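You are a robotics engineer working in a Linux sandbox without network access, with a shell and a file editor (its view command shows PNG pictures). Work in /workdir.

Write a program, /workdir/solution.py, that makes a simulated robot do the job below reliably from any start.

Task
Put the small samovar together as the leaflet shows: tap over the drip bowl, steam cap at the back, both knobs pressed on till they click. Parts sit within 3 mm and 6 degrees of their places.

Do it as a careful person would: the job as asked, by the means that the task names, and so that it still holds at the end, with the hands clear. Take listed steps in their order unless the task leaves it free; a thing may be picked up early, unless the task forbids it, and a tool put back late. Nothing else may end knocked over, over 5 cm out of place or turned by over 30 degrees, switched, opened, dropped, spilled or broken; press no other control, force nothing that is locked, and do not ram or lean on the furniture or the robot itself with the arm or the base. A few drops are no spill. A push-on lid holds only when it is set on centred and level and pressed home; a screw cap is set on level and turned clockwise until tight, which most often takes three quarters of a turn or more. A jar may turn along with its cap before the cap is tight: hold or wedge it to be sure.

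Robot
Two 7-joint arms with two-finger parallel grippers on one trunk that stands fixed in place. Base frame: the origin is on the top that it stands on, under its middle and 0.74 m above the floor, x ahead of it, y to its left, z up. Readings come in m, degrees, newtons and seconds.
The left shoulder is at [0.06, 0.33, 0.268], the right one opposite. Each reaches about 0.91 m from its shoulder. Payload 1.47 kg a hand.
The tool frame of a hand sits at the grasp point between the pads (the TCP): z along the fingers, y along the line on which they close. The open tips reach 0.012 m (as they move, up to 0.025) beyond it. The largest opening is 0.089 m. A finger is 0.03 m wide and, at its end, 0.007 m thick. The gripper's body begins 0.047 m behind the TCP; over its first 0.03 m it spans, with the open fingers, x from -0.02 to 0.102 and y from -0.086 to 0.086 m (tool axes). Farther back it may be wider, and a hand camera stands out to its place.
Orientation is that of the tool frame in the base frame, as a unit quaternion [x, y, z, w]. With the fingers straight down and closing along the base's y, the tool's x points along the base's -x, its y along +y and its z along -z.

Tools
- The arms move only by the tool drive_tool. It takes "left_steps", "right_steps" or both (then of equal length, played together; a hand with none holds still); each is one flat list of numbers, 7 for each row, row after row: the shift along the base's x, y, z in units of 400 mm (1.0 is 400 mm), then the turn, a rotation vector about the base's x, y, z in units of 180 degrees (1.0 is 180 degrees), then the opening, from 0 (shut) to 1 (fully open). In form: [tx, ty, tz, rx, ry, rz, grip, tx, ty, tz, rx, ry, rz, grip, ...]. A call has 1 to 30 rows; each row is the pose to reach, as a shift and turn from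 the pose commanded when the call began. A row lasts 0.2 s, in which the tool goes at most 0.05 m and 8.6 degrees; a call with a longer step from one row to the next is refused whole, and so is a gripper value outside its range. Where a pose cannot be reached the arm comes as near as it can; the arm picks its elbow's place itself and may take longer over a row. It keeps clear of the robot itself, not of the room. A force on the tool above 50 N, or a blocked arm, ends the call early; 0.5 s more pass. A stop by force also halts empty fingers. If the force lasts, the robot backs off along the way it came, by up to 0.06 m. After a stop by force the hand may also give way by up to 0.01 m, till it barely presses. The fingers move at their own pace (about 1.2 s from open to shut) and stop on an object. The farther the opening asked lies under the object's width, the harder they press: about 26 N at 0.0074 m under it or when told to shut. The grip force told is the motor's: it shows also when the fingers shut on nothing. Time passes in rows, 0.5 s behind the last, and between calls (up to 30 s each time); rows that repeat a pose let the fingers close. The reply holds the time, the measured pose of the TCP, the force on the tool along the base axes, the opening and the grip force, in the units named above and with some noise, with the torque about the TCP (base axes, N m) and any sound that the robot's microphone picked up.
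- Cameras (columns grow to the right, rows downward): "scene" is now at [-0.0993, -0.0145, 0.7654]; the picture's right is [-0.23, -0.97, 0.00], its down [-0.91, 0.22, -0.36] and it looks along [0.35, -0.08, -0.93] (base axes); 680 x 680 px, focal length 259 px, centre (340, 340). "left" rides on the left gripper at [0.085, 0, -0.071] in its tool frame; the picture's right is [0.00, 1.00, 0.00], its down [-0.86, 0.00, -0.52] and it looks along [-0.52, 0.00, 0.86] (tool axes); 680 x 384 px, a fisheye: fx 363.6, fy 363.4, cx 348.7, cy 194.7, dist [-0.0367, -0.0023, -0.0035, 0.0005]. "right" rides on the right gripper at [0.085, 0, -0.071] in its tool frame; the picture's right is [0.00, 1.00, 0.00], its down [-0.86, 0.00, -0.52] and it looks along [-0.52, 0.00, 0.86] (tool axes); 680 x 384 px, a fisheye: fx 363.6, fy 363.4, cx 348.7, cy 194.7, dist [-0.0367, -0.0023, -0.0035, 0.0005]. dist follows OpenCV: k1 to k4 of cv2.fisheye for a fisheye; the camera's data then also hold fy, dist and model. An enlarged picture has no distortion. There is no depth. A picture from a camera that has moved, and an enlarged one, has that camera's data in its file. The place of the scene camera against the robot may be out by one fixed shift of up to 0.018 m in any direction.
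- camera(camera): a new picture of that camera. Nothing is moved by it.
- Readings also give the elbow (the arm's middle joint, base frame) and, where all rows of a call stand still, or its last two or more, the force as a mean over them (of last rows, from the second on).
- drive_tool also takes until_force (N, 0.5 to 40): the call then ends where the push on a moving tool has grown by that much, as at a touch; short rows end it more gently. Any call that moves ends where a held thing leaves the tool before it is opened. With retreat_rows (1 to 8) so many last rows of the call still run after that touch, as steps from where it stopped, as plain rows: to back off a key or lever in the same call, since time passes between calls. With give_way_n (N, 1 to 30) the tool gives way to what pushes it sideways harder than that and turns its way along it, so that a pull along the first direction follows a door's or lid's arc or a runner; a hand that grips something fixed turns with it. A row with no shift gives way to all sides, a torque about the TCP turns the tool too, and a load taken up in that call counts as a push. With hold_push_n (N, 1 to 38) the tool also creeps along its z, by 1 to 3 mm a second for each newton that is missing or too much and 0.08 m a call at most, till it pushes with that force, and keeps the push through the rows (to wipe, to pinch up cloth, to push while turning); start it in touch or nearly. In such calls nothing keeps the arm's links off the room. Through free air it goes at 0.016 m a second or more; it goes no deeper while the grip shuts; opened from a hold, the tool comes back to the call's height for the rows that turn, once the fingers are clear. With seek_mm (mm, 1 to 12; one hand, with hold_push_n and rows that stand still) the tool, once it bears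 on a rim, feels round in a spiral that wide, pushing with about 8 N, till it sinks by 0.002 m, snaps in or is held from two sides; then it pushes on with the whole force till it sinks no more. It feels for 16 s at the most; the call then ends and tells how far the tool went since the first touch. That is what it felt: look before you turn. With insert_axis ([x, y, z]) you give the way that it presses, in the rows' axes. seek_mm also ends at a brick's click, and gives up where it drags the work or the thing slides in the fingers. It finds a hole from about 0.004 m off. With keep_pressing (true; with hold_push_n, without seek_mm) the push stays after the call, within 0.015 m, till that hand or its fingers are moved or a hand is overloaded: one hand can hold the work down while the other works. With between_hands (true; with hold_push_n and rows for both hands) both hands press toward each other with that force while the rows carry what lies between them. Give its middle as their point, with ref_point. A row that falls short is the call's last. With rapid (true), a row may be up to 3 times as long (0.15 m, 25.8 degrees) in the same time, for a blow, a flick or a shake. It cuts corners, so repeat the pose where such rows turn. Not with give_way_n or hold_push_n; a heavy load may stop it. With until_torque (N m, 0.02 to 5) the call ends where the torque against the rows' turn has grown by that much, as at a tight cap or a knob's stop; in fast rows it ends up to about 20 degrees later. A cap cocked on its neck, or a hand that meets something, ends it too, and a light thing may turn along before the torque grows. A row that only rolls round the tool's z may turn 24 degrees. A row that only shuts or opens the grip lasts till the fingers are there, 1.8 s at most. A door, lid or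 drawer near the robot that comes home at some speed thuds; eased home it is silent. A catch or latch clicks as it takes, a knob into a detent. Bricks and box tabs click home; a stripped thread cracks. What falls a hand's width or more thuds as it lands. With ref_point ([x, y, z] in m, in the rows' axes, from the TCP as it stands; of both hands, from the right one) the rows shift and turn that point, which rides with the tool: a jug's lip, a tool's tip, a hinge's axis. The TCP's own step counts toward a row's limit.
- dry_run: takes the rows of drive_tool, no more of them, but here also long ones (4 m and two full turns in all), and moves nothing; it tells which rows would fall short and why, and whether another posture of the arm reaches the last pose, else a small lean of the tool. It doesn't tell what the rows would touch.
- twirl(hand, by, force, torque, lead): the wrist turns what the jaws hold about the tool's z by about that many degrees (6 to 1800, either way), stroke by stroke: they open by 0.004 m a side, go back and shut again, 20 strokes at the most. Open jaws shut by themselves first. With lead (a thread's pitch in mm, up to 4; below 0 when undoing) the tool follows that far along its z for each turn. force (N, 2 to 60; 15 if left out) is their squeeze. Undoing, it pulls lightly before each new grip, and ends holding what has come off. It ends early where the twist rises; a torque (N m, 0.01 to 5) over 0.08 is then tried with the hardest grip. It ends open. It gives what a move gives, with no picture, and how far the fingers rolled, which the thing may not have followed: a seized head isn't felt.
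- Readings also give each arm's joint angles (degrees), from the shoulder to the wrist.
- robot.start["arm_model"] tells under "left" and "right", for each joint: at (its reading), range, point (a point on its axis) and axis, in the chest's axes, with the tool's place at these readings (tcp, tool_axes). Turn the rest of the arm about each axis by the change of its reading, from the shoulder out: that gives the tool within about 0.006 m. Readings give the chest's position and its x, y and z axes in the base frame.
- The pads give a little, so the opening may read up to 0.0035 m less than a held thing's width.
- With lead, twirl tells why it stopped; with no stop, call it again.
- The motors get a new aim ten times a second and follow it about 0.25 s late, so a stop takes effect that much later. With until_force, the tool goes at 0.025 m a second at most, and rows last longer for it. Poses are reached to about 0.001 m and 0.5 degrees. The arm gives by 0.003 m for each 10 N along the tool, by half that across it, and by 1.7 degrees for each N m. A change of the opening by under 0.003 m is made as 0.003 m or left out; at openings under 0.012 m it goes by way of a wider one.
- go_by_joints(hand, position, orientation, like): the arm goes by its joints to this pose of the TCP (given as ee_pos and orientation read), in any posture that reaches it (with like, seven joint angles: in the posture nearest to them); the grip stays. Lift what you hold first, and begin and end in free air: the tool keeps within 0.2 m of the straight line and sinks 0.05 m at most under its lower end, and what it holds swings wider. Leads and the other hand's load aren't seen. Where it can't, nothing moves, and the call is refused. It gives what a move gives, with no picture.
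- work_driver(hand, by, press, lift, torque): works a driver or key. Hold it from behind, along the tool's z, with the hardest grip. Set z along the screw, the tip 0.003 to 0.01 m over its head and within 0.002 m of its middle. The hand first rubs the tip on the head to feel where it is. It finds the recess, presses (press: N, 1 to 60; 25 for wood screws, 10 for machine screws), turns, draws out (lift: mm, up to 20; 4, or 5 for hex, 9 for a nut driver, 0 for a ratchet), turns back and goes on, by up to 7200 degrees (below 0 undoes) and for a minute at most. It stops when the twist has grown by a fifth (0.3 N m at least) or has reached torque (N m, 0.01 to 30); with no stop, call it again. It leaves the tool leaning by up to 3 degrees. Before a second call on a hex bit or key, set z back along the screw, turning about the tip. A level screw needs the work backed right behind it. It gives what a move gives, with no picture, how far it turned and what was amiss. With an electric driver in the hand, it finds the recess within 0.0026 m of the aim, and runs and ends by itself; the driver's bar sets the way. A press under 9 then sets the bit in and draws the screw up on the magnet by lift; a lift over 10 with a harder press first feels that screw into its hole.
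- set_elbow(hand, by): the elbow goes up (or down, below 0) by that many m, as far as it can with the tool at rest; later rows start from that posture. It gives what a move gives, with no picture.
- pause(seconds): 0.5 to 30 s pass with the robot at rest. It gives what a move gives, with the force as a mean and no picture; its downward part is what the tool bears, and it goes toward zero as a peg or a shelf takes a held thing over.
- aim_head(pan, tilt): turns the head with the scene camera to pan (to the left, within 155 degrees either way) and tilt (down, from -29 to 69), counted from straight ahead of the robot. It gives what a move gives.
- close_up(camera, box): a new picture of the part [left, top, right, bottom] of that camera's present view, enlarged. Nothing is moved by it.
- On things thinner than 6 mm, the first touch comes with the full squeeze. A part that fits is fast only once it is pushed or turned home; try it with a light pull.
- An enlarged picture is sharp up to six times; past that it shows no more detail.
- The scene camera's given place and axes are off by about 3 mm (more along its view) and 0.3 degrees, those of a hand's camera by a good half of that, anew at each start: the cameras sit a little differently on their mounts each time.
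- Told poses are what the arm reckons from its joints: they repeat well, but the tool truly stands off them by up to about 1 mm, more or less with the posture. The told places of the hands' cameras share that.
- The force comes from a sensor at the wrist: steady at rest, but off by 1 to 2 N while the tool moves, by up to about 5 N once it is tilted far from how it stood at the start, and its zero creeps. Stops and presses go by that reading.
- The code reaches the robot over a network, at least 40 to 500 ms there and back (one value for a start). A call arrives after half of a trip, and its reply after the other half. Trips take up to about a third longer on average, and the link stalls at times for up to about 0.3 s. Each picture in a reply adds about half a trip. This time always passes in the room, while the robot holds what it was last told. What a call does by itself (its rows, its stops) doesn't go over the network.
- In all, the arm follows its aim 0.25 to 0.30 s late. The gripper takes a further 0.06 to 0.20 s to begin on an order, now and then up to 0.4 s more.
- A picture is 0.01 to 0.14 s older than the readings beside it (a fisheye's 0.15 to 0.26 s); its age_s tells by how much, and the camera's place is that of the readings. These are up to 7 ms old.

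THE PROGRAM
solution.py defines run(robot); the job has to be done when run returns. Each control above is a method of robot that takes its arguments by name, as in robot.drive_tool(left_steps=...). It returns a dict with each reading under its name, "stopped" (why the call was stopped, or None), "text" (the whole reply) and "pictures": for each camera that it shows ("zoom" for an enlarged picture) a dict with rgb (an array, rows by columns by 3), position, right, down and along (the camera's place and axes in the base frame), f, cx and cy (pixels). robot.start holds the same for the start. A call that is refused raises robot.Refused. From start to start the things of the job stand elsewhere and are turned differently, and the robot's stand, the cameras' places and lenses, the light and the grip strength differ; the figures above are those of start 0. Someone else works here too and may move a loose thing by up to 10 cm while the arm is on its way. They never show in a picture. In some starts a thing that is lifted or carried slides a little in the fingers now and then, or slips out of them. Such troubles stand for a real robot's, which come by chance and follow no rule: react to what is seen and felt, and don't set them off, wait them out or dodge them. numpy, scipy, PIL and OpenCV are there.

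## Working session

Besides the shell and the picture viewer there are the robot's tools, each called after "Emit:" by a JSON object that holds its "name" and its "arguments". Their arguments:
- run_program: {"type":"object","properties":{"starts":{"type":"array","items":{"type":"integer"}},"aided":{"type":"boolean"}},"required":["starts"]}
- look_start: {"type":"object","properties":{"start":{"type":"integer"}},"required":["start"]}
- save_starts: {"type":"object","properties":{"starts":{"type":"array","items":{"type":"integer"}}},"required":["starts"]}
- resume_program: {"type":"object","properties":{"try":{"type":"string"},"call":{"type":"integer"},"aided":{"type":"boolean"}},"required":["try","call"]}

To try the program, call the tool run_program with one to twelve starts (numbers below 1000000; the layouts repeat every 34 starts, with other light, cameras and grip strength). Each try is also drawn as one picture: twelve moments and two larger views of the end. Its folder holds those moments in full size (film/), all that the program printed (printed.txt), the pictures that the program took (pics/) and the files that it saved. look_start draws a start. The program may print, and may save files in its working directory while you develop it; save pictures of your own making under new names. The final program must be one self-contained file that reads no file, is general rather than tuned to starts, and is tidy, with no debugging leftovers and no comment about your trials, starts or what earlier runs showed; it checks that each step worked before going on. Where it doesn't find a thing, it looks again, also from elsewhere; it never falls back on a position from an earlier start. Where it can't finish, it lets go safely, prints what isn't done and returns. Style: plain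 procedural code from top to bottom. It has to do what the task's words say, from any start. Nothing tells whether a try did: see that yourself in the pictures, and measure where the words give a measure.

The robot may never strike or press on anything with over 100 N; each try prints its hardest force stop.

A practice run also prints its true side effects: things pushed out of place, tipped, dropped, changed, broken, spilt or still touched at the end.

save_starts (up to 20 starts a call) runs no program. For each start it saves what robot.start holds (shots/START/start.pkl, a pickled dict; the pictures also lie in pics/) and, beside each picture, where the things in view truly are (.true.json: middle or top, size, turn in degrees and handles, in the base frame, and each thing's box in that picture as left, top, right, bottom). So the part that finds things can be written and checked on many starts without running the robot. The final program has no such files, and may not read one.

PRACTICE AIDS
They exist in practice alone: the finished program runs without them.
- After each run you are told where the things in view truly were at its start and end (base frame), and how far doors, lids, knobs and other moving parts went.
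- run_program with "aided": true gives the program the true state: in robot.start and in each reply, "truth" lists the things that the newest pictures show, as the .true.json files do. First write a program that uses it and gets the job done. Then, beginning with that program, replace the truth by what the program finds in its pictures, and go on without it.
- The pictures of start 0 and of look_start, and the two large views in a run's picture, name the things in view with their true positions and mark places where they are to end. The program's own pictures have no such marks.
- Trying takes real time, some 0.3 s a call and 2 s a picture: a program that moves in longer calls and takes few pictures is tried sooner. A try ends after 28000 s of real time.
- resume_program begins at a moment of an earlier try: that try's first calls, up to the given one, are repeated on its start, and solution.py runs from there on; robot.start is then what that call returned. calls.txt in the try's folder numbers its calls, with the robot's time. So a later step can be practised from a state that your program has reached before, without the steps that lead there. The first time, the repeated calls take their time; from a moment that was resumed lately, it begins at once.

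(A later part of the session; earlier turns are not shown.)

Emit:
{"name": "run_program", "arguments": {"starts": [0], "aided": true}}

```text
start 0: the program ran to its end; ended at 6 s after 9 calls; force stops 0; side effects: none; picture: runs/004_start0/film.png
truly, at the start (base frame, m): samovar foot middle [0.243, -0.113, 0.03], turned 106.0 degrees; samovar tank middle [0.416, 0.191, 0.089], turned 27.0 degrees; drip bowl middle [0.156, 0.25, 0.024], turned 16.0 degrees; fire grate middle [0.144, 0.141, 0.024], turned -143.0 degrees; tap plug middle [0.352, -0.614, 0.027], turned 50.0 degrees; samovar cover middle [0.396, -0.395, 0.024], turned 18.0 degrees; steam cap middle [0.227, -0.571, 0.021], turned 135.0 degrees; samovar crown middle [0.202, -0.415, 0.029], turned -90.0 degrees; flue damper middle [0.166, -0.515, 0.029], turned 17.0 degrees; cover knob middle [0.222, -0.329, 0.013], turned 33.0 degrees; cover knob middle [0.269, -0.411, 0.019], turned 154.0 degrees; samovar leaflet middle [0.581, -0.151, 0.133], turned -89.0 degrees; samovar tank board middle [0.303, 0.145, 0.011], turned -91.0 degrees
truly, at the end (base frame, m): samovar foot middle [0.243, -0.113, 0.03], turned 106.0 degrees; samovar tank middle [0.416, 0.191, 0.089], turned 27.0 degrees; drip bowl middle [0.156, 0.25, 0.024], turned 16.0 degrees; fire grate middle [0.144, 0.141, 0.024], turned -143.0 degrees; tap plug middle [0.352, -0.614, 0.027], turned 50.0 degrees; samovar cover middle [0.396, -0.395, 0.024], turned 18.0 degrees; steam cap middle [0.227, -0.571, 0.021], turned 135.0 degrees; samovar crown middle [0.202, -0.415, 0.029], turned -90.0 degrees; flue damper middle [0.166, -0.515, 0.029], turned 17.0 degrees; cover knob middle [0.222, -0.329, 0.013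], turned 33.0 degrees; cover knob middle [0.269, -0.411, 0.019], turned 154.0 degrees; samovar leaflet middle [0.581, -0.151, 0.133], turned -89.0 degrees; samovar tank board middle [0.303, 0.145, 0.011], turned -91.0 degrees
right_joint angles: [-87.7, -14.8, -0.9, 111.3, -0.3, 83.6, 91.4]
right_elbow: [0.058, -0.306, 0.565]
chest position: [-0.0, 0.0001, 0.2682]
chest axes: [[1.0, 0.0, 0.0], [0.0, 1.0, 0.0], [0.0, 0.0, 1.0]]
head pan, tilt: [0.1, 59.9] dict_keys([]) ['stopped', 'text', 'clock', 'left_ee_pos', 'left_orientation', 'left_force', 'left_wrist_torque', 'left_width', 'left_gripper_force', 'left_joint angles', 'left_elbow', 'right_ee_pos', 'right_orientation', 'right_force', 'right_wrist_torque', 'right_width', 'right_gripper_force', 'right_joint angles', 'right_elbow', 'chest position', 'chest axes', 'head pan, tilt', 'truth', 'pictures']
[{'name': 'samovar foot', 'centre': [0.243, -0.113, 0.03], 'size': [0.143, 0.202, 0.06], 'yaw': 106.0, 'tilt': 0, 'foot_top_z': [0.0, 0.06]}, {'name': 'samovar tank', 'centre': [0.416, 0.191, 0.089], 'size': [0.164, 0.164, 0.16], 'yaw': 27.0, 'tilt': 0, 'foot_top_z': [0.009, 0.169]}, {'name': 'drip bowl', 'centre': [0.156, 0.25, 0.024], 'size': [0.056, 0.053, 0.03], 'yaw': 16.0, 'tilt': 0, 'foot_top_z': [0.009, 0.039]}, {'name': 'fire grate', 'centre': [0.144, 0.141, 0.024], 'size': [0.05, 0.05, 0.034], 'yaw': -143.0, 'tilt': 20, 'foot_top_z': [-0.004, 0.052]}, {'name': 'tap plug', 'centre': [0.352, -0.614, 0.027], 'size': [0.027, 0.016, 0.054], 'yaw': 50.0, 'tilt': 0, 'foot_top_z': [0.0, 0.054]}, {'name': 'samovar cover', 'centre': [0.396, -0.395, 0.024], 'size': [0.114, 0.114, 0.029], 'yaw': 18.0, 'tilt': 0, 'foot_top_z': [0.009, 0.038]}, {'name': 'steam cap', 'centre': [0.227, -0.571, 0.021], 'size': [0.018, 0.018, 0.024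], 'yaw': 135.0, 'tilt': 0, 'foot_top_z': [0.009, 0.033]}, {'name': 'samovar crown', 'centre': [0.202, -0.415, 0.029], 'size': [0.059, 0.059, 0.04], 'yaw': -90.0, 'tilt': 0, 'foot_top_z': [0.009, 0.049]}, {'name': 'flue damper', 'centre': [0.166, -0.515, 0.029], 'size': [0.04, 0.04, 0.04], 'yaw': 17.0, 'tilt': 0, 'foot_top_z': [0.009, 0.049]}, {'name': 'cover knob', 'centre': [0.222, -0.329, 0.013], 'size': [0.019, 0.019, 0.025], 'yaw': 33.0, 'tilt': 180, 'foot_top_z': [0.0, 0.025]}, {'name': 'cover knob', 'centre': [0.269, -0.411, 0.019], 'size': [0.019, 0.019, 0.025], 'yaw': 154.0, 'tilt': 93, 'foot_top_z': [0.008, 0.029]}, {'name': 'samovar leaflet', 'centre': [0.581, -0.151, 0.133], 'size': [0.42, 0.193, 0.265], 'yaw': -89.0, 'tilt': 0, 'foot_top_z': [0.0, 0.265]}, {'name': 'samovar tank board', 'centre': [0.303, 0.145, 0.011], 'size': [0.26, 0.3, 0.022], 'yaw': -91.0, 'tilt': 0, 'foot_top_z': [0.0, 0.022]}]
```

```bash
cd /workdir; cut -c1-420 runs/004_start0/printed.txt | grep -v '^right_\|^chest' | head -60; ls runs/004_start0/pics; python3 -c "
import cv2,numpy as np
a=[cv2.imread(f'runs/004_start0/pics/00{i}_zoom.png') for i in (1,2,3,4)]
cv2.imwrite('/tmp/a.png',np.vstack([np.hstack(a[:2]),np.hstack(a[2:])]))"
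```

```text
['Refused', 'start']
0.0784916877746582
dict_keys(['stopped', 'text', '11.33 times; it has an f, cx and cy of its own', 'truth', 'pictures']) 11.33 times; it has an f, cx and cy of its own
dict_keys(['stopped', 'text', '10.46 times; it has an f, cx and cy of its own', 'truth', 'pictures']) 10.46 times; it has an f, cx and cy of its own
dict_keys(['stopped', 'text', '11.33 times; it has an f, cx and cy of its own', 'truth', 'pictures']) 11.33 times; it has an f, cx and cy of its own
dict_keys(['stopped', 'text', '11.33 times; it has an f, cx and cy of its own', 'truth', 'pictures']) 11.33 times; it has an f, cx and cy of its own
clock: 2.4
left_ee_pos: [0.4626, -0.0134, 0.3743]
left_orientation: [0.0, 1.0, 0.0, 0.0]
left_force: [0.1, -0.2, 0.0]
left_wrist_torque: [0.02, 0.02, 0.0]
left_width: 0.0888
left_gripper_force: 0.0
left_joint angles: [31.5, 11.8, 10.6, 78.5, -2.2, 89.9, -138.1]
left_elbow: [0.1489, 0.2638, 0.544]
left joints allow a turn about the tool's z of: [40.0, -320.0]
head pan, tilt: [-13.4, 68.8] dict_keys([]) ['stopped', 'text', 'clock', 'left_ee_pos', 'left_orientation', 'left_force', 'left_wrist_torque', 'left_width', 'left_gripper_force', 'left_joint angles', 'left_elbow', 'right_ee_pos', 'right_orientation', 'right_force', 'right_wrist_torque', 'right_width', 'right_gripper_force', 'right_joint angles', 'right_elbow', "left joints allow a turn about the tool's z of", 'chest 
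left hand would fall short: row 1 (row 1: the arm is stretched; short by 0.708 m and 0.0 degrees; no clear posture reaches the last pose from here) dict_keys([]) ['stopped', 'text', 'left hand would fall short', 'truth', 'pictures']
taken dict_keys(['left']) ['stopped', 'text', 'taken', 'truth', 'pictures']
clock: 4.1
left_ee_pos: [0.4626, -0.0134, 0.3742]
left_orientation: [0.0, 1.0, 0.0, 0.0]
left_force: [0.2, -0.2, -0.1]
left_mean force: [0.12, -0.19, -0.11]
left_wrist_torque: [0.03, 0.02, 0.0]
left_width: 0.0888
left_gripper_force: 0.1
left_joint angles: [31.5, 11.8, 10.6, 78.5, -2.2, 89.9, -138.1]
left_elbow: [0.1489, 0.2638, 0.544]
head pan, tilt: [-13.4, 68.8] dict_keys([]) ['stopped', 'text', 'clock', 'left_ee_pos', 'left_orientation', 'left_force', 'left_mean force', 'left_wrist_torque', 'left_width', 'left_gripper_force', 'left_joint angles', 'left_elbow', 'right_ee_pos', 'right_orientation', 'right_force', 'right_mean force', 'right_wrist_torque', 'right_width', 'right_gripper_force', 'right_joint angles', 'right_elbow', 'chest position', 
clock: 5.5
left_ee_pos: [0.4626, -0.0134, 0.3742]
left_orientation: [0.0, 1.0, 0.0, 0.0]
left_force: [0.0, -0.1, 0.1]
left_wrist_torque: [0.02, 0.0, 0.0]
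left_width: 0.0888
left_gripper_force: 0.0
left_joint angles: [31.5, 11.8, 10.6, 78.5, -2.2, 89.9, -138.1]
left_elbow: [0.1489, 0.2638, 0.544]
head pan, tilt: [0.1, 59.9] dict_keys([]) ['stopped', 'text', 'clock', 'left_ee_pos', 'left_orientation', 'left_force', 'left_wrist_torque', 'left_width', 'left_gripper_force', 'left_joint angles', 'left_elbow', 'right_ee_pos', 'right_orientation', 'right_force', 'right_wrist_torque', 'right_width', 'right_gripper_force', 'right_joint angles', 'right_elbow', 'chest position', 'chest axes', 'head pan, tilt', 'truth', 
[{'name': 'samovar foot', 'centre': [0.243, -0.113, 0.03], 'size': [0.143, 0.202, 0.06], 'yaw': 106.0, 'tilt': 0, 'foot_top_z': [0.0, 0.06]}, {'name': 'samovar tank', 'centre': [0.416, 0.191, 0.089], 'size': [0.164, 0.164, 0.16], 'yaw': 27.0, 'tilt': 0, 'foot_top_z': [0.009, 0.169]}, {'name': 'drip bowl', 'centre': [0.156, 0.25, 0.024], 'size': [0.056, 0.053, 0.03], 'yaw': 16.0, 'tilt': 0, 'foot_top_z': [0.009, 0.039
000_left.json
000_left.png
000_right.json
000_right.png
000_scene.json
000_scene.png
001_zoom.json
001_zoom.png
002_zoom.json
002_zoom.png
003_zoom.json
003_zoom.png
004_zoom.json
004_zoom.png
007_left.json
007_left.png
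```

View /tmp/a.png

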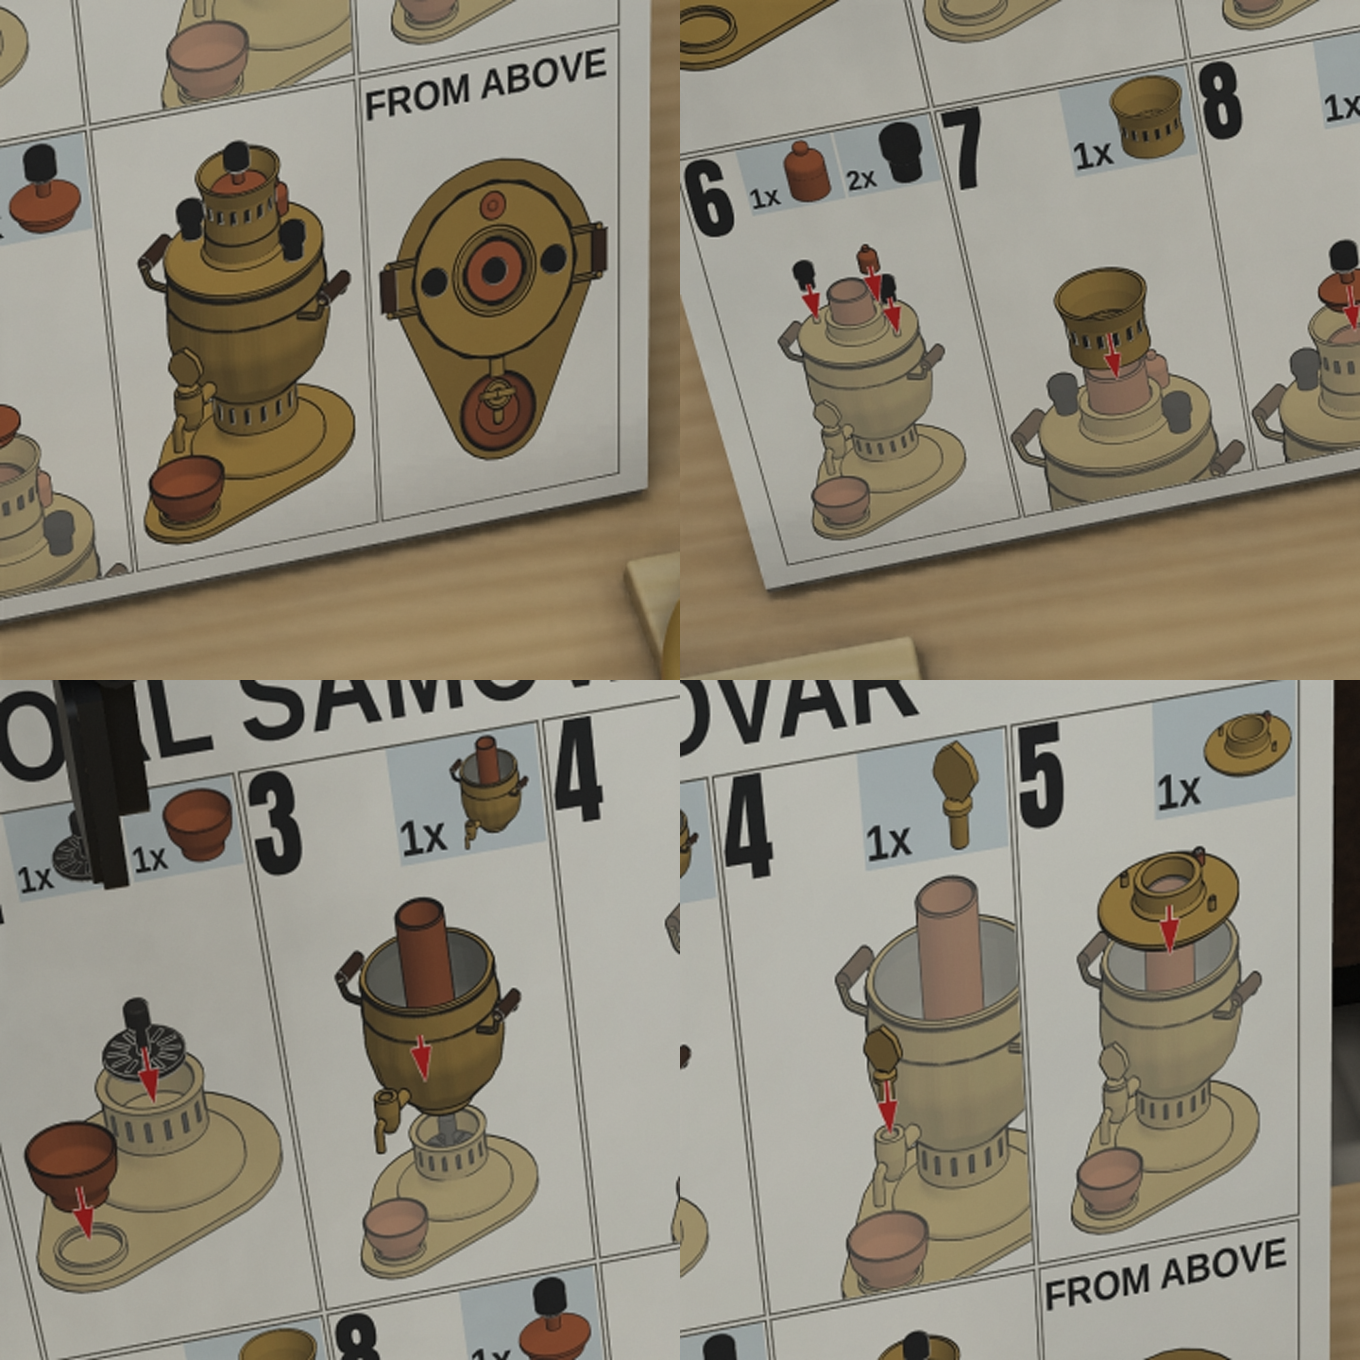

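```bash
cd /workdir; python3 -c "
import cv2,numpy as np,pickle
ims=[]
for s in range(20):
    d=pickle.load(open(f'shots/{s}/start.pkl','rb'))
    p=d['pictures']['scene']
    im=p['rgb'][130:450,130:570,::-1].copy()
    im=cv2.resize(im,None,fx=0.8,fy=0.8,interpolation=cv2.INTER_AREA)
    cv2.putText(im,str(s),(5,20),0,0.7,(0,0,255),2)
    ims.append(im)
cv2.imwrite('/tmp/a.png',np.vstack([np.hstack(ims[i:i+4]) for i in range(0,20,4)]))"
```

```text
(no output)
```

View /tmp/a.png

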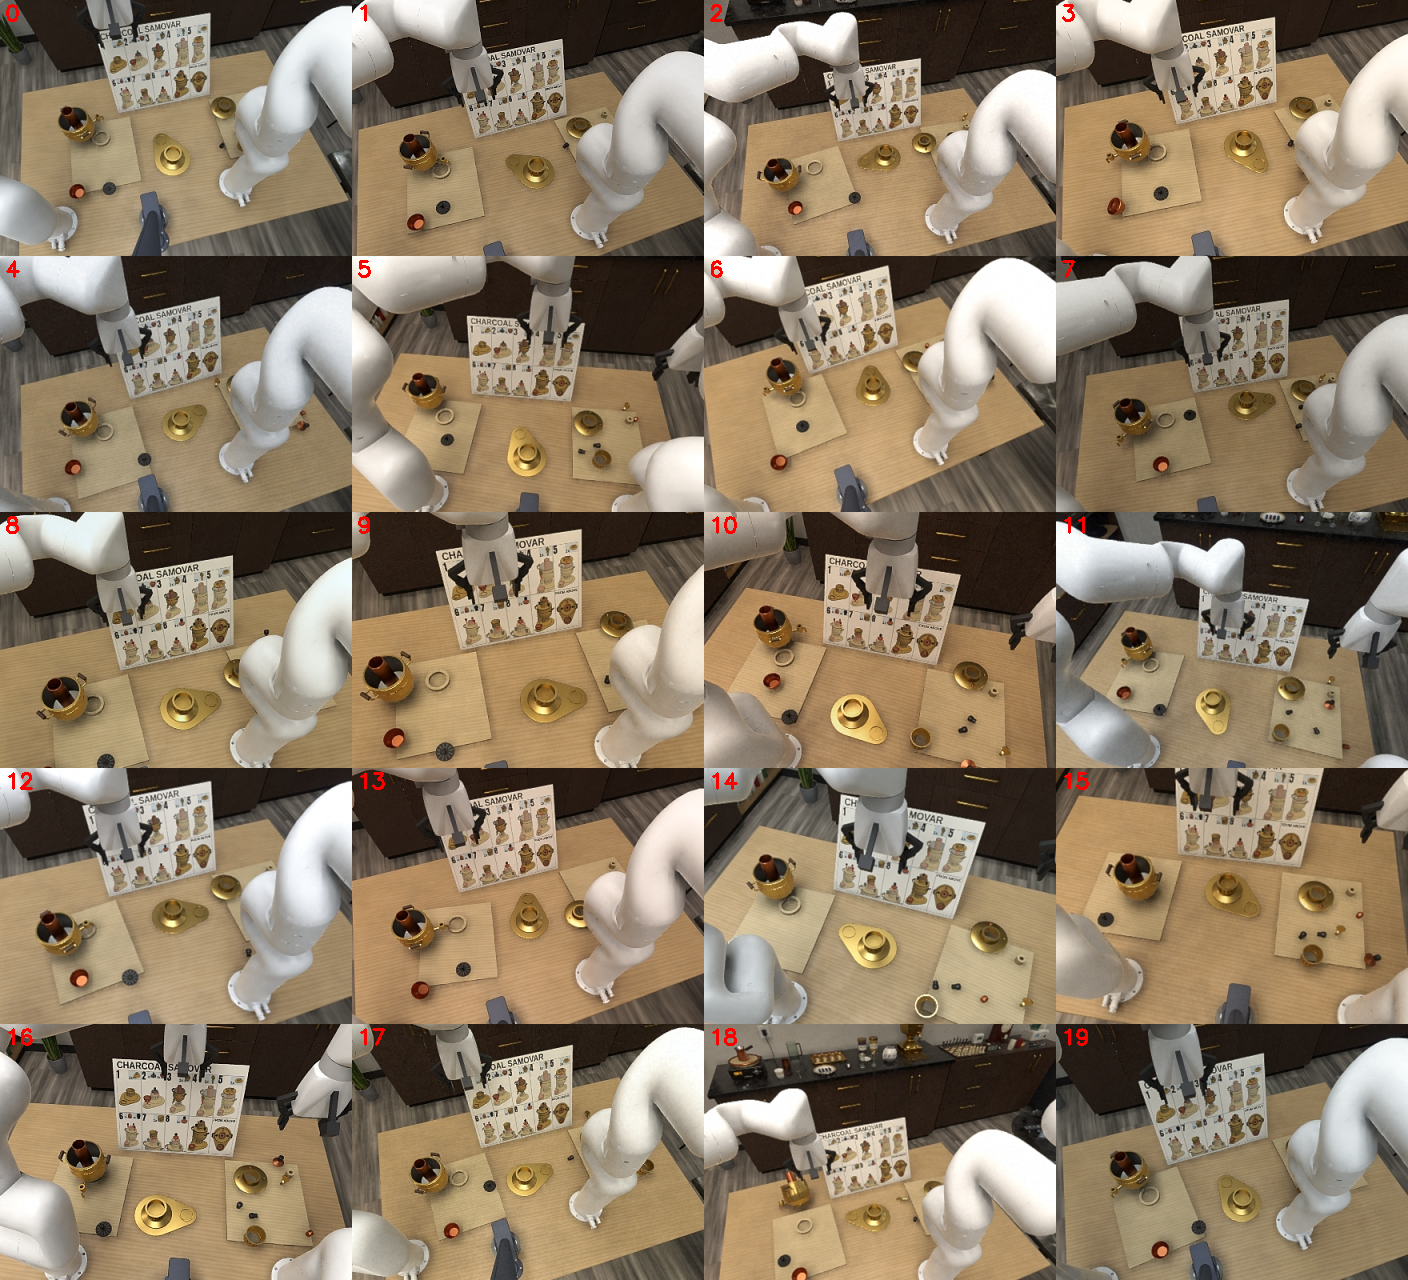

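```bash
mkdir -p /workdir/dev && cd /workdir/dev && cat > base.py <<'E'
import numpy as np, cv2, json, pickle
from scipy.spatial.transform import Rotation as Rot
UP=np.array([0,0,1.0])
def unit(v):
    v=np.asarray(v,float); return v/np.linalg.norm(v,axis=-1,keepdims=True)
def rot(v): return cv2.Rodrigues(np.asarray(v,float))[0]
def rotz(d): return rot([0,0,np.radians(d)])
def logr(R): return Rot.from_matrix(R).as_rotvec()
def tool(yaw,pitch=0):
    c,s=np.cos(np.radians(yaw)),np.sin(np.radians(yaw))
    return np.array([[c,s,0],[s,-c,0],[0,0,-1.0]])@rot([0,np.radians(pitch),0])
CAM_P=np.array([0.085,0,-0.071]); CAM_A=unit([-0.5165,0,0.8563])
def camR(p): return np.array([p['right'],p['down'],p['along']],float)
def project(p,X):
    Y=(np.asarray(X,float)-p['position'])@camR(p).T
    if p.get('model')=='fisheye':
        r=np.hypot(Y[...,0],Y[...,1])+1e-12; t=np.arctan2(r,Y[...,2]); k=p['dist']
        d=t*(1+k[0]*t**2+k[1]*t**4+k[2]*t**6+k[3]*t**8)/r
        return np.stack([p['cx']+p['f']*d*Y[...,0],p['cy']+p['fy']*d*Y[...,1]],-1)
    return np.stack([p['cx']+p['f']*Y[...,0]/Y[...,2],p['cy']+p['f']*Y[...,1]/Y[...,2]],-1)
S={}
def pose(h): 
    r=S['r']; return np.array(r[h+'_ee_pos']),Rot.from_quat(r[h+'_orientation']).as_matrix()
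def init(robot):
    S['robot']=robot; S['r']=robot.start; S['cmd']={h:pose(h) for h in('left','right')}; S['grip']={'left':1,'right':1}
def move(h,p=None,R=None,grip=None,step=0.04,turn=7.5,hold=0,**kw):
    p0,R0=S['cmd'][h]
    p=p0 if p is None else np.asarray(p,float); R=R0 if R is None else R
    if grip is not None: S['grip'][h]=grip
    w=logr(R@R0.T)
    n=max(1,int(np.ceil(max(np.linalg.norm(p-p0)/step,np.degrees(np.linalg.norm(w))/turn))))
    if n+hold>30:
        move(h,(p+p0)/2,rot(w/2)@R0,None,step,turn); return move(h,p,R,None,step,turn,hold,**kw)
    rows=[]
    for i in list(range(1,n+1))+[n]*hold: rows+=list((p-p0)*i/n/0.4)+list(w*i/n/np.pi)+[S['grip'][h]]
    r=S['robot'].drive_tool(**{h+'_steps':[float(x) for x in rows]},**kw); S['r']=r
    pm,Rm=pose(h); e=np.linalg.norm(pm-p); ea=np.degrees(np.linalg.norm(logr(Rm@R.T)))
    S['cmd'][h]=(p,R)
    if r['stopped'] or e>0.003 or ea>1.5:
        print('MOVE',h,r['stopped'],'err',round(e,4),round(ea,1),[l for l in r['text'].split('\n') if not l.startswith(('left_','right_','chest','head'))]); S['cmd'][h]=(pm,Rm)
    print(' ',h,pm,r[h+'_joint angles'],r[h+'_force'],r[h+'_width'])
    return r
def view_pose(target,yaw,pitch,dist,off=0):
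    R=tool(yaw,pitch); a=R@rot([0,np.radians(-off),0])@CAM_A
    return np.asarray(target)-a*dist-R@CAM_P,R
def cam_now(h):
    p,R=pose(h)
    return dict(position=p+R@CAM_P,right=R[:,1],down=R@np.array([-CAM_A[2],0,CAM_A[0]]),along=R@CAM_A,f=363.6,fy=363.4,cx=348.7,cy=194.7,dist=[-0.0367,-0.0023,-0.0035,0.0005],model='fisheye')
def zoom(h,target,radius,name=None):
    c=cam_now(h); u=project(c,target); s=max(363*radius/np.linalg.norm(c['position']-target),30)
    box=[int(max(0,u[0]-s)),int(max(0,u[1]-s)),int(min(680,u[0]+s)),int(min(384,u[1]+s))]
    r=S['robot'].close_up(camera=h,box=box); pic=r['pictures']['zoom']
    if name: pickle.dump(dict(pic=pic,truth=r.get('truth'),tcp=pose(h),hand=h),open(name+'.pkl','wb'))
    return pic
E
cd /workdir; cat > solution.py <<'E'
import sys; sys.path.insert(0,'/workdir/dev')
from base import *
def run(robot):
    init(robot)
    T={}
    for t in robot.start['truth']:
        T[t['name'] if t['name'] not in T else t['name']+'2']=t
    def tour(h,name,rad,dist,views,off=-8):
        c=np.array(T[name]['centre']); 
        for k,(yaw,pitch) in enumerate(views):
            p,R=view_pose(c,yaw,pitch,dist,off)
            p0=S['cmd'][h][0]
            z=max(p0[2],p[2],0.14 if h=='right' else 0.26)
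            move(h,[p0[0],p0[1],z]); move(h,[p[0],p[1],z],R); move(h,p,R,hold=2)
            zoom(h,c,rad,f"{name.replace(' ','_')}_{k}")
    h='right'
    move(h,[0.3,-0.25,0.25],tool(180)); move(h,None,tool(90)); move(h,None,tool(0))
    for n,rad in [('cover knob',.018),('cover knob2',.018),('steam cap',.018),('flue damper',.032),('samovar crown',.045),('tap plug',.034)]:
        tour(h,n,rad,0.17,[(0,25),(0,-28),(-70,-28)])
    tour(h,'samovar cover',.07,0.2,[(-90,25),(-90,-25),(-30,-25)])
E
```

```text
(no output)
```

Emit:
{"name": "run_program", "arguments": {"starts": [16], "aided": true}}

```text
start 16: the program ran to its end; ended at 102 s after 87 calls; force stops 0; side effects: none; picture: runs/005_start16/film.png
truly, at the start (base frame, m): samovar foot middle [0.235, 0.05, 0.03], turned 3.0 degrees; samovar tank middle [0.345, 0.318, 0.09], turned -92.0 degrees; drip bowl middle [0.258, 0.462, 0.021], turned -34.0 degrees; fire grate middle [0.169, 0.238, 0.026], turned 82.0 degrees; tap plug middle [0.375, -0.336, 0.036], turned -139.0 degrees; samovar cover middle [0.383, -0.23, 0.024], turned -90.0 degrees; steam cap middle [0.201, -0.396, 0.021], turned 14.0 degrees; samovar crown middle [0.173, -0.221, 0.029], turned 81.0 degrees; flue damper middle [0.461, -0.333, 0.029], turned -171.0 degrees; cover knob middle [0.278, -0.185, 0.022], turned -90.0 degrees; cover knob middle [0.246, -0.227, 0.019], turned 96.0 degrees; samovar leaflet middle [0.578, 0.035, 0.133], turned -90.0 degrees; samovar parts board middle [0.313, -0.275, 0.015], turned -90.0 degrees
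truly, at the end (base frame, m): samovar foot middle [0.235, 0.05, 0.03], turned 3.0 degrees; samovar tank middle [0.345, 0.318, 0.09], turned -92.0 degrees; drip bowl middle [0.258, 0.462, 0.021], turned -34.0 degrees; fire grate middle [0.169, 0.238, 0.026], turned 82.0 degrees; tap plug middle [0.375, -0.336, 0.036], turned -139.0 degrees; samovar cover middle [0.383, -0.23, 0.024], turned -90.0 degrees; steam cap middle [0.201, -0.396, 0.021], turned 14.0 degrees; samovar crown middle [0.173, -0.221, 0.029], turned 81.0 degrees; flue damper middle [0.461, -0.333, 0.029], turned -171.0 degrees; cover knob middle [0.278, -0.185, 0.022], turned -90.0 degrees; cover knob middle [0.246, -0.227, 0.019], turned 96.0 degrees; samovar parts board middle [0.313, -0.275, 0.015], turned -90.0 degrees; samovar leaflet middle [0.578, 0.035, 0.133], turned -90.0 degrees
ight hand out of reach, approached as far as the arm can: row 1 (row 1: the arm would meet the robot's body; short by 0.014 m and 6.0 degrees)", "right joints allow a turn about the tool's z of: [0.0, -230.0]"]
  right [ 0.184  -0.2394  0.1395] [54.7, -100.0, -64.6, 173.8, -39.1, 93.4, 111.2] [0.4, -0.4, 0.1] 0.0888
  right [ 0.1839 -0.2394  0.1406] [54.9, -100.0, -64.3, 173.8, -38.8, 93.4, 111.2] [0.6, -0.3, 0.3] 0.0888
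  right [ 0.3222 -0.3362  0.1411] [45.1, -99.8, -60.4, 178.9, -77.6, 82.5, 43.6] [-1.4, -0.2, -0.2] 0.0888
MOVE right None err 0.0097 0.3 ['clock: 79.7', 'right hand out of reach, approached as far as the arm can: row 1 (row 1: joint 4 at its end (1 is at the shoulder); short by 0.009 m and 0.0 degrees)', "right joints allow a turn about the tool's z of: [130.0, -210.0]"]
  right [ 0.3237 -0.3359  0.1152] [43.8, -106.0, -73.3, 181.2, -90.1, 87.7, 42.8] [-1.0, -0.6, -0.2] 0.0888
  right [ 0.3237 -0.3364  0.1399] [47.7, -103.6, -62.4, 178.6, -80.3, 86.8, 44.7] [-1.2, -0.4, -0.4] 0.0888
  right [ 0.3988 -0.3355  0.1401] [103.2, -66.4, -83.3, 120.8, -46.8, 103.8, 45.5] [1.2, 0.8, 0.0] 0.0888
  right [ 0.3989 -0.3359  0.1201] [103.4, -68.1, -85.3, 122.0, -49.2, 102.3, 45.9] [1.2, 0.6, 0.3] 0.0888
  right [ 0.3991 -0.3362  0.1404] [103.1, -66.6, -83.1, 120.9, -47.0, 103.9, 45.6] [1.2, 0.8, 0.3] 0.0888
  right [ 0.3831 -0.3587  0.1401] [70.5, -67.8, -79.9, 138.4, -39.3, 77.2, 93.2] [0.4, -0.6, 0.4] 0.0888
  right [ 0.3831 -0.359   0.1201] [71.0, -67.5, -83.2, 139.4, -41.3, 74.7, 92.4] [0.3, -0.3, 0.3] 0.0888
  right [ 0.3837 -0.3589  0.1403] [70.6, -67.8, -79.9, 138.3, -39.3, 77.2, 93.1] [0.5, -0.5, 0.1] 0.0888
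  right [ 0.3833 -0.1769  0.1401] [107.3, -8.0, -69.2, 134.9, -28.9, 67.7, 145.8] [0.1, 0.3, -0.2] 0.0888
  right [ 0.3829 -0.1767  0.1237] [108.0, -3.2, -70.9, 136.3, -25.6, 63.2, 143.1] [-0.2, 0.5, -0.1] 0.0888
  right [ 0.3826 -0.1763  0.1401] [108.8, -8.9, -70.4, 135.0, -29.6, 68.0, 146.1] [-0.1, 0.7, -0.1] 0.0888
  right [ 0.3827 -0.2718  0.1396] [70.4, -64.1, -75.0, 152.0, -43.2, 58.3, 123.4] [-0.1, -0.5, 0.3] 0.0888
  right [ 0.3827 -0.2719  0.1292] [70.9, -64.2, -77.2, 152.5, -45.1, 57.1, 123.5] [-0.1, -0.4, 0.2] 0.0888
  right [ 0.3826 -0.272   0.1395] [70.4, -64.4, -75.0, 152.1, -43.5, 58.5, 123.5] [-0.3, -0.5, 0.0] 0.0888
  right [ 0.4195 -0.2519  0.1397] [105.3, -66.6, -83.9, 124.2, -42.5, 87.2, 77.0] [0.8, 0.4, 0.4] 0.0888
  right [ 0.4183 -0.251   0.1287] [105.4, -66.8, -85.2, 125.1, -43.5, 85.7, 77.0] [1.0, 0.3, 0.4] 0.0888
```

```bash
cd /workdir; cut -c1-250 runs/005_start16/printed.txt | head -60; cat > dev/sheet.py <<'E'
import sys,pickle,cv2,numpy as np
def sheet(files,out='/tmp/a.png',n=4,size=340):
    ims=[]
    for f in files:
        im=pickle.load(open(f,'rb'))['pic']['rgb'][:,:,::-1] if f.endswith('pkl') else cv2.imread(f)
        s=size/max(im.shape[:2]); im=cv2.resize(im,None,fx=s,fy=s,interpolation=cv2.INTER_AREA)
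        c=np.zeros((size,size,3),np.uint8); c[:im.shape[0],:im.shape[1]]=im
        cv2.putText(c,f.split('/')[-1][:-4],(3,14),0,0.45,(255,0,255),1); ims.append(c)
    while len(ims)%n: ims.append(ims[0]*0)
    cv2.imwrite(out,np.vstack([np.hstack(ims[i:i+n]) for i in range(0,len(ims),n)]))
if __name__=='__main__': sheet(sys.argv[3:],n=int(sys.argv[1]),size=int(sys.argv[2]))
E
python3 dev/sheet.py 6 260 runs/005_start16/*.pkl
```

```text
  right [ 0.2999 -0.2501  0.25  ] [65.7, -57.6, -33.6, 149.0, -28.1, 84.3, -130.8] [-0.2, 0.0, 0.4] 0.0888
  right [ 0.3001 -0.2502  0.2498] [41.9, -48.4, -17.9, 150.3, -13.7, 77.2, -56.9] [0.0, -0.2, -0.1] 0.0888
  right [ 0.3003 -0.25    0.2497] [18.2, -45.8, 0.2, 150.7, 0.1, 75.1, 18.2] [0.0, 0.0, -0.2] 0.0888
  right [ 0.3003 -0.2499  0.2498] [18.3, -45.8, 0.1, 150.7, 0.1, 75.1, 18.1] [-0.1, -0.1, -0.2] 0.0888
  right [ 0.2257 -0.1851  0.2499] [30.3, -80.4, 23.8, 167.3, 8.4, 71.6, 37.7] [-1.6, -0.6, -0.2] 0.0888
MOVE right None err 0.0149 0.3 ['clock: 12.6', 'right hand out of reach, approached as far as the arm can: row 4 (row 4: joint 2, 4 at its end (1 is at the shoulder); short by 0.015 m and 0.0 degrees)', "right joints allow a turn about the tool's z o
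  right [ 0.2249 -0.1835  0.1065] [120.4, -115.8, -63.0, 181.2, -88.6, 125.8, 108.0] [-1.3, -0.7, -0.1] 0.0888
  right [ 0.2257 -0.1834  0.1399] [126.3, -108.7, -49.4, 176.2, -75.1, 122.9, 111.7] [-1.3, -0.3, 0.0] 0.0888
  right [ 0.3026 -0.1853  0.1396] [120.9, -95.1, -72.9, 133.8, -52.7, 111.0, 84.3] [1.1, 0.9, 0.1] 0.0888
  right [ 0.3021 -0.1854  0.1057] [119.4, -97.3, -77.7, 135.7, -57.7, 109.5, 83.1] [1.2, 0.7, 0.3] 0.0888
  right [ 0.3021 -0.1849  0.14  ] [121.0, -95.2, -72.8, 133.9, -52.8, 111.2, 84.6] [1.3, 0.8, 0.2] 0.0888
  right [ 0.2869 -0.2075  0.1397] [79.8, -96.0, -73.9, 159.9, -55.6, 83.1, 131.0] [0.3, -0.3, 0.3] 0.0888
  right [ 0.2865 -0.2071  0.106 ] [77.5, -95.8, -81.7, 161.7, -62.1, 80.6, 128.9] [0.3, -0.5, 0.2] 0.0888
  right [ 0.2867 -0.2081  0.1394] [79.6, -95.8, -73.9, 160.0, -55.5, 83.1, 130.7] [0.4, -0.5, 0.2] 0.0888
MOVE right None err 0.0092 7.5 ['clock: 25.8', 'right hand out of reach, approached as far as the arm can: row 12 (row 12: joint 2, 4 at its end (1 is at the shoulder); short by 0.009 m and 7.0 degrees)', "right joints allow a turn about the tool's z
  right [ 0.2019 -0.224   0.1411] [112.4, -115.6, -37.8, 181.2, -60.3, 121.4, 108.8] [-1.0, -0.3, -0.2] 0.0888
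MOVE right None err 0.0523 6.9 ['clock: 26.6', 'right hand out of reach, approached as far as the arm can: row 1 (row 1: joint 2, 4 at its end (1 is at the shoulder); short by 0.025 m and 3.0 degrees)', "right joints allow a turn about the tool's z o
  right [ 0.2018 -0.224   0.1402] [113.4, -115.6, -38.4, 181.1, -60.8, 122.1, 109.1] [-1.3, -0.5, -0.2] 0.0888
  right [ 0.2018 -0.2241  0.1401] [113.4, -115.6, -38.4, 181.1, -60.7, 122.1, 109.1] [-1.3, -0.4, -0.4] 0.0888
  right [ 0.2702 -0.2263  0.1396] [109.2, -93.0, -72.2, 142.0, -49.0, 110.3, 80.6] [1.2, 0.5, 0.0] 0.0888
  right [ 0.27   -0.2267  0.1033] [107.4, -95.5, -78.0, 144.3, -55.2, 108.8, 79.5] [1.3, 0.6, 0.3] 0.0888
  right [ 0.2692 -0.2264  0.1402] [109.0, -93.7, -71.8, 142.4, -49.2, 110.6, 81.1] [1.3, 0.6, -0.3] 0.0888
  right [ 0.2545 -0.2489  0.1402] [63.4, -98.0, -71.1, 165.3, -49.3, 88.1, 121.7] [0.4, -0.1, 0.1] 0.0888
  right [ 0.2538 -0.2492  0.1032] [60.0, -97.0, -80.5, 167.7, -57.4, 85.5, 118.8] [0.4, -0.4, 0.3] 0.0888
  right [ 0.2545 -0.2486  0.1399] [63.4, -98.0, -71.1, 165.4, -49.5, 88.1, 121.6] [0.4, -0.5, 0.1] 0.0888
MOVE right None err 0.0869 41.5 ['clock: 38.4', "right hand out of reach, approached as far as the arm can: row 7 (row 7: the arm would meet the robot's body; short by 0.011 m and 5.0 degrees)", "right joints allow a turn about the tool's z of: [30.0
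  right [ 0.1992 -0.3255  0.1397] [35.0, -113.5, -44.5, 179.8, -41.0, 105.8, 70.0] [-0.1, -0.2, 0.1] 0.0888
MOVE right None err 0.0999 41.2 ['clock: 39.2', "right hand out of reach, approached as far as the arm can: row 1 (row 1: the arm would meet the robot's body; short by 0.017 m and 7.0 degrees)", "right joints allow a turn about the tool's z of: [30.0
  right [ 0.1993 -0.3255  0.1397] [35.2, -113.4, -44.7, 179.7, -41.1, 105.8, 69.7] [0.1, -0.2, 0.0] 0.0888
  right [ 0.1992 -0.3254  0.1397] [34.3, -112.5, -44.2, 179.8, -40.5, 105.0, 68.9] [-0.3, -0.2, 0.2] 0.0888
  right [ 0.2251 -0.3961  0.1404] [63.5, -77.3, -66.1, 152.0, -45.2, 111.2, 41.6] [1.2, 0.7, 0.3] 0.0888
  right [ 0.2248 -0.3958  0.1054] [63.2, -77.9, -72.5, 154.7, -51.3, 107.9, 41.6] [1.1, 0.7, 0.1] 0.0888
  right [ 0.2247 -0.3954  0.1405] [63.4, -77.3, -65.9, 152.2, -45.2, 111.0, 41.8] [1.3, 0.6, 0.0] 0.0888
  right [ 0.2097 -0.4184  0.1401] [27.2, -81.3, -67.6, 157.0, -39.0, 97.0, 77.9] [0.4, -0.3, 0.4] 0.0888
  right [ 0.2087 -0.418   0.1053] [26.2, -81.0, -74.6, 159.6, -45.5, 93.7, 76.7] [0.4, -0.4, 0.2] 0.0888
  right [ 0.2096 -0.4178  0.1403] [27.2, -81.4, -67.4, 157.2, -39.0, 97.0, 78.0] [0.0, -0.1, 0.2] 0.0888
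  right [ 0.4085 -0.3322  0.14  ] [64.4, -76.3, -68.7, 163.0, -86.0, 67.2, 54.0] [-1.3, -0.3, -0.2] 0.0888
  right [ 0.4082 -0.3329  0.0992] [65.1, -74.8, -78.7, 164.4, -96.2, 63.3, 56.9] [-1.3, -0.6, -0.2] 0.0888
  right [ 0.4078 -0.3331  0.14  ] [64.0, -76.3, -68.7, 163.2, -85.9, 67.0, 53.9] [-1.3, -0.4, -0.4] 0.0888
  right [ 0.4852 -0.3334  0.1408] [119.1, -61.1, -94.5, 101.0, -45.2, 103.3, 37.7] [1.4, 0.8, 0.3] 0.0888
  right [ 0.4849 -0.333   0.1128] [119.3, -62.7, -96.9, 102.9, -47.3, 100.3, 37.9] [1.3, 0.9, 0.1] 0.0888
  right [ 0.485  -0.3332  0.14  ] [118.9, -60.6, -94.8, 101.5, -45.1, 102.7, 37.5] [1.2, 0.8, 0.3] 0.0888
  right [ 0.469  -0.3556  0.1399] [88.2, -57.1, -90.2, 123.0, -32.2, 71.8, 87.8] [0.3, -0.3, 0.4] 0.0888
  right [ 0.4692 -0.3555  0.113 ] [89.4, -58.6, -93.7, 124.2, -35.0, 68.9, 87.6] [0.3, -0.1, 0.2] 0.0888
  right [ 0.4691 -0.3557  0.1401] [88.0, -57.1, -90.1, 123.2, -32.4, 71.6, 87.6] [0.3, -0.3, 0.3] 0.0888
MOVE right None err 0.1006 23.0 ['clock: 66.3', 'right hand out of reach, approached as far as the arm can: row 9 (row 9: joint 2, 4 at its end (1 is at the shoulder); short by 0.007 m and 2.0 degrees)', "right joints allow a turn about the tool's z 
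  right [ 0.2144 -0.2566  0.1414] [79.1, -116.2, -40.4, 181.4, -53.6, 109.9, 94.2] [-0.5, -0.3, 0.0] 0.0888
MOVE right None err 0.1073 22.7 ['clock: 67.1', 'right hand out of reach, approached as far as the arm can: row 1 (row 1: joint 2, 4 at its end (1 is at the shoulder); short by 0.026 m and 5.0 degrees)', "right joints allow a turn about the tool's z 
  right [ 0.2126 -0.2553  0.1413] [79.7, -116.1, -40.1, 181.4, -53.2, 109.9, 94.3] [-0.7, -0.6, -0.1] 0.0888
  right [ 0.2126 -0.2553  0.1413] [79.7, -116.1, -40.2, 181.4, -53.2, 109.9, 94.3] [-0.6, -0.7, -0.2] 0.0888
  right [ 0.198  -0.2209  0.1407] [100.8, -88.0, -69.0, 155.3, -41.9, 102.3, 82.3] [1.3, 0.6, -0.1] 0.0888
  right [ 0.1968 -0.2211  0.1131] [99.0, -88.6, -74.4, 157.6, -47.2, 100.0, 80.9] [1.1, 0.7, 0.2] 0.0888
  right [ 0.1973 -0.2207  0.1407] [100.3, -88.4, -68.9, 155.7, -42.1, 102.1, 82.2] [1.3, 0.7, 0.0] 0.0888
MOVE right None err 0.005 11.7 ['clock: 74.3', "right hand out of reach, approached as far as the arm can: row 9 (row 9: the arm would meet the robot's body; short by 0.002 m and 4.0 degrees)", "right joints allow a turn about the tool's z of: [0.0, 
  right [ 0.1837 -0.2392  0.1395] [54.6, -100.1, -64.5, 173.9, -39.0, 93.4, 111.2] [0.5, 0.1, 0.2] 0.0888
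MOVE right None err 0.027 11.7 ['clock: 75.2', "right hand out of reach, approached as far as the arm can: row 1 (row 1: the arm would meet the robot's body; short by 0.014 m and 6.0 degrees)", "right joints allow a turn about the tool's z of: [0.0, 
  right [ 0.184  -0.2394  0.1395] [54.7, -100.0, -64.6, 173.8, -39.1, 93.4, 111.2] [0.4, -0.4, 0.1] 0.0888
  right [ 0.1839 -0.2394  0.1406] [54.9, -100.0, -64.3, 173.8, -38.8, 93.4, 111.2] [0.6, -0.3, 0.3] 0.0888
  right [ 0.3222 -0.3362  0.1411] [45.1, -99.8, -60.4, 178.9, -77.6, 82.5, 43.6] [-1.4, -0.2, -0.2] 0.0888
MOVE right None err 0.0097 0.3 ['clock: 79.7', 'right hand out of reach, approached as far as the arm can: row 1 (row 1: joint 4 at its end (1 is at the shoulder); short by 0.009 m and 0.0 degrees)', "right joints allow a turn about the tool's z of: 
```

View /tmp/a.png

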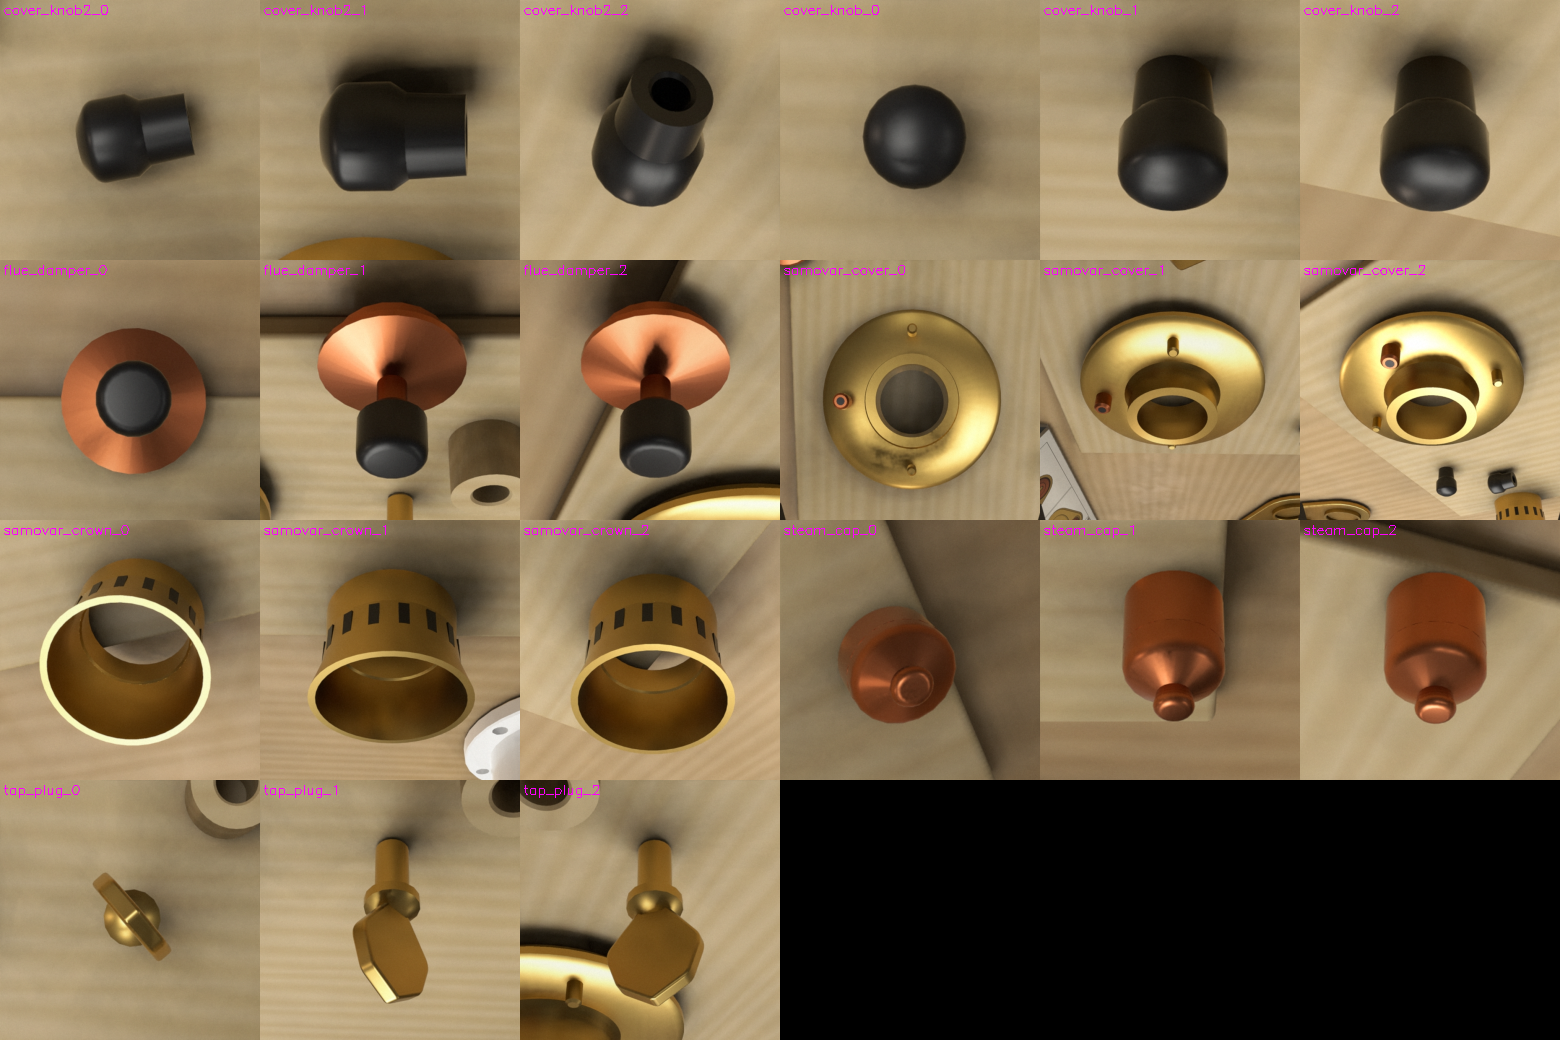

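```bash
cd /workdir; cat > solution.py <<'E'
import sys; sys.path.insert(0,'/workdir/dev')
from base import *
def run(robot):
    init(robot)
    T={}
    for t in robot.start['truth']:
        T[t['name'] if t['name'] not in T else t['name']+'2']=t
    def tour(h,name,rad,dist,views,off=-8,c=None,tag=''):
        c=np.array(T[name]['centre'] if c is None else c)
        for k,(yaw,pitch) in enumerate(views):
            p,R=view_pose(c,yaw,pitch,dist,off)
            p0=S['cmd'][h][0]
            z=max(p0[2],p[2],0.3)
            move(h,[p0[0],p0[1],z]); move(h,[p[0],p[1],z],R); move(h,p,R,hold=2)
            zoom(h,c,rad,f"{name.replace(' ','_')}{tag}_{k}")
    h='left'
    move(h,[0.35,0.1,0.32],tool(180)); move(h,None,tool(-90))
    tour(h,'samovar foot',.12,0.3,[(-90,25),(-60,-25)])
    tour(h,'samovar foot',.045,0.2,[(-90,25),(-60,0),(-60,-25)],c=[0.235,0.08,0.05],tag='neck')
    tour(h,'samovar foot',.035,0.2,[(-90,25),(-60,-20)],c=[0.237,-0.02,0.008],tag='ring')
    tour(h,'fire grate',.035,0.2,[(-90,25),(-60,-25)])
    tour(h,'samovar tank',.11,0.33,[(0,25),(0,-25),(60,-25)],c=[0.345,0.318,0.11])
    tour(h,'drip bowl',.04,0.2,[(60,25),(60,-25)])
E
```

```text
(no output)
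```

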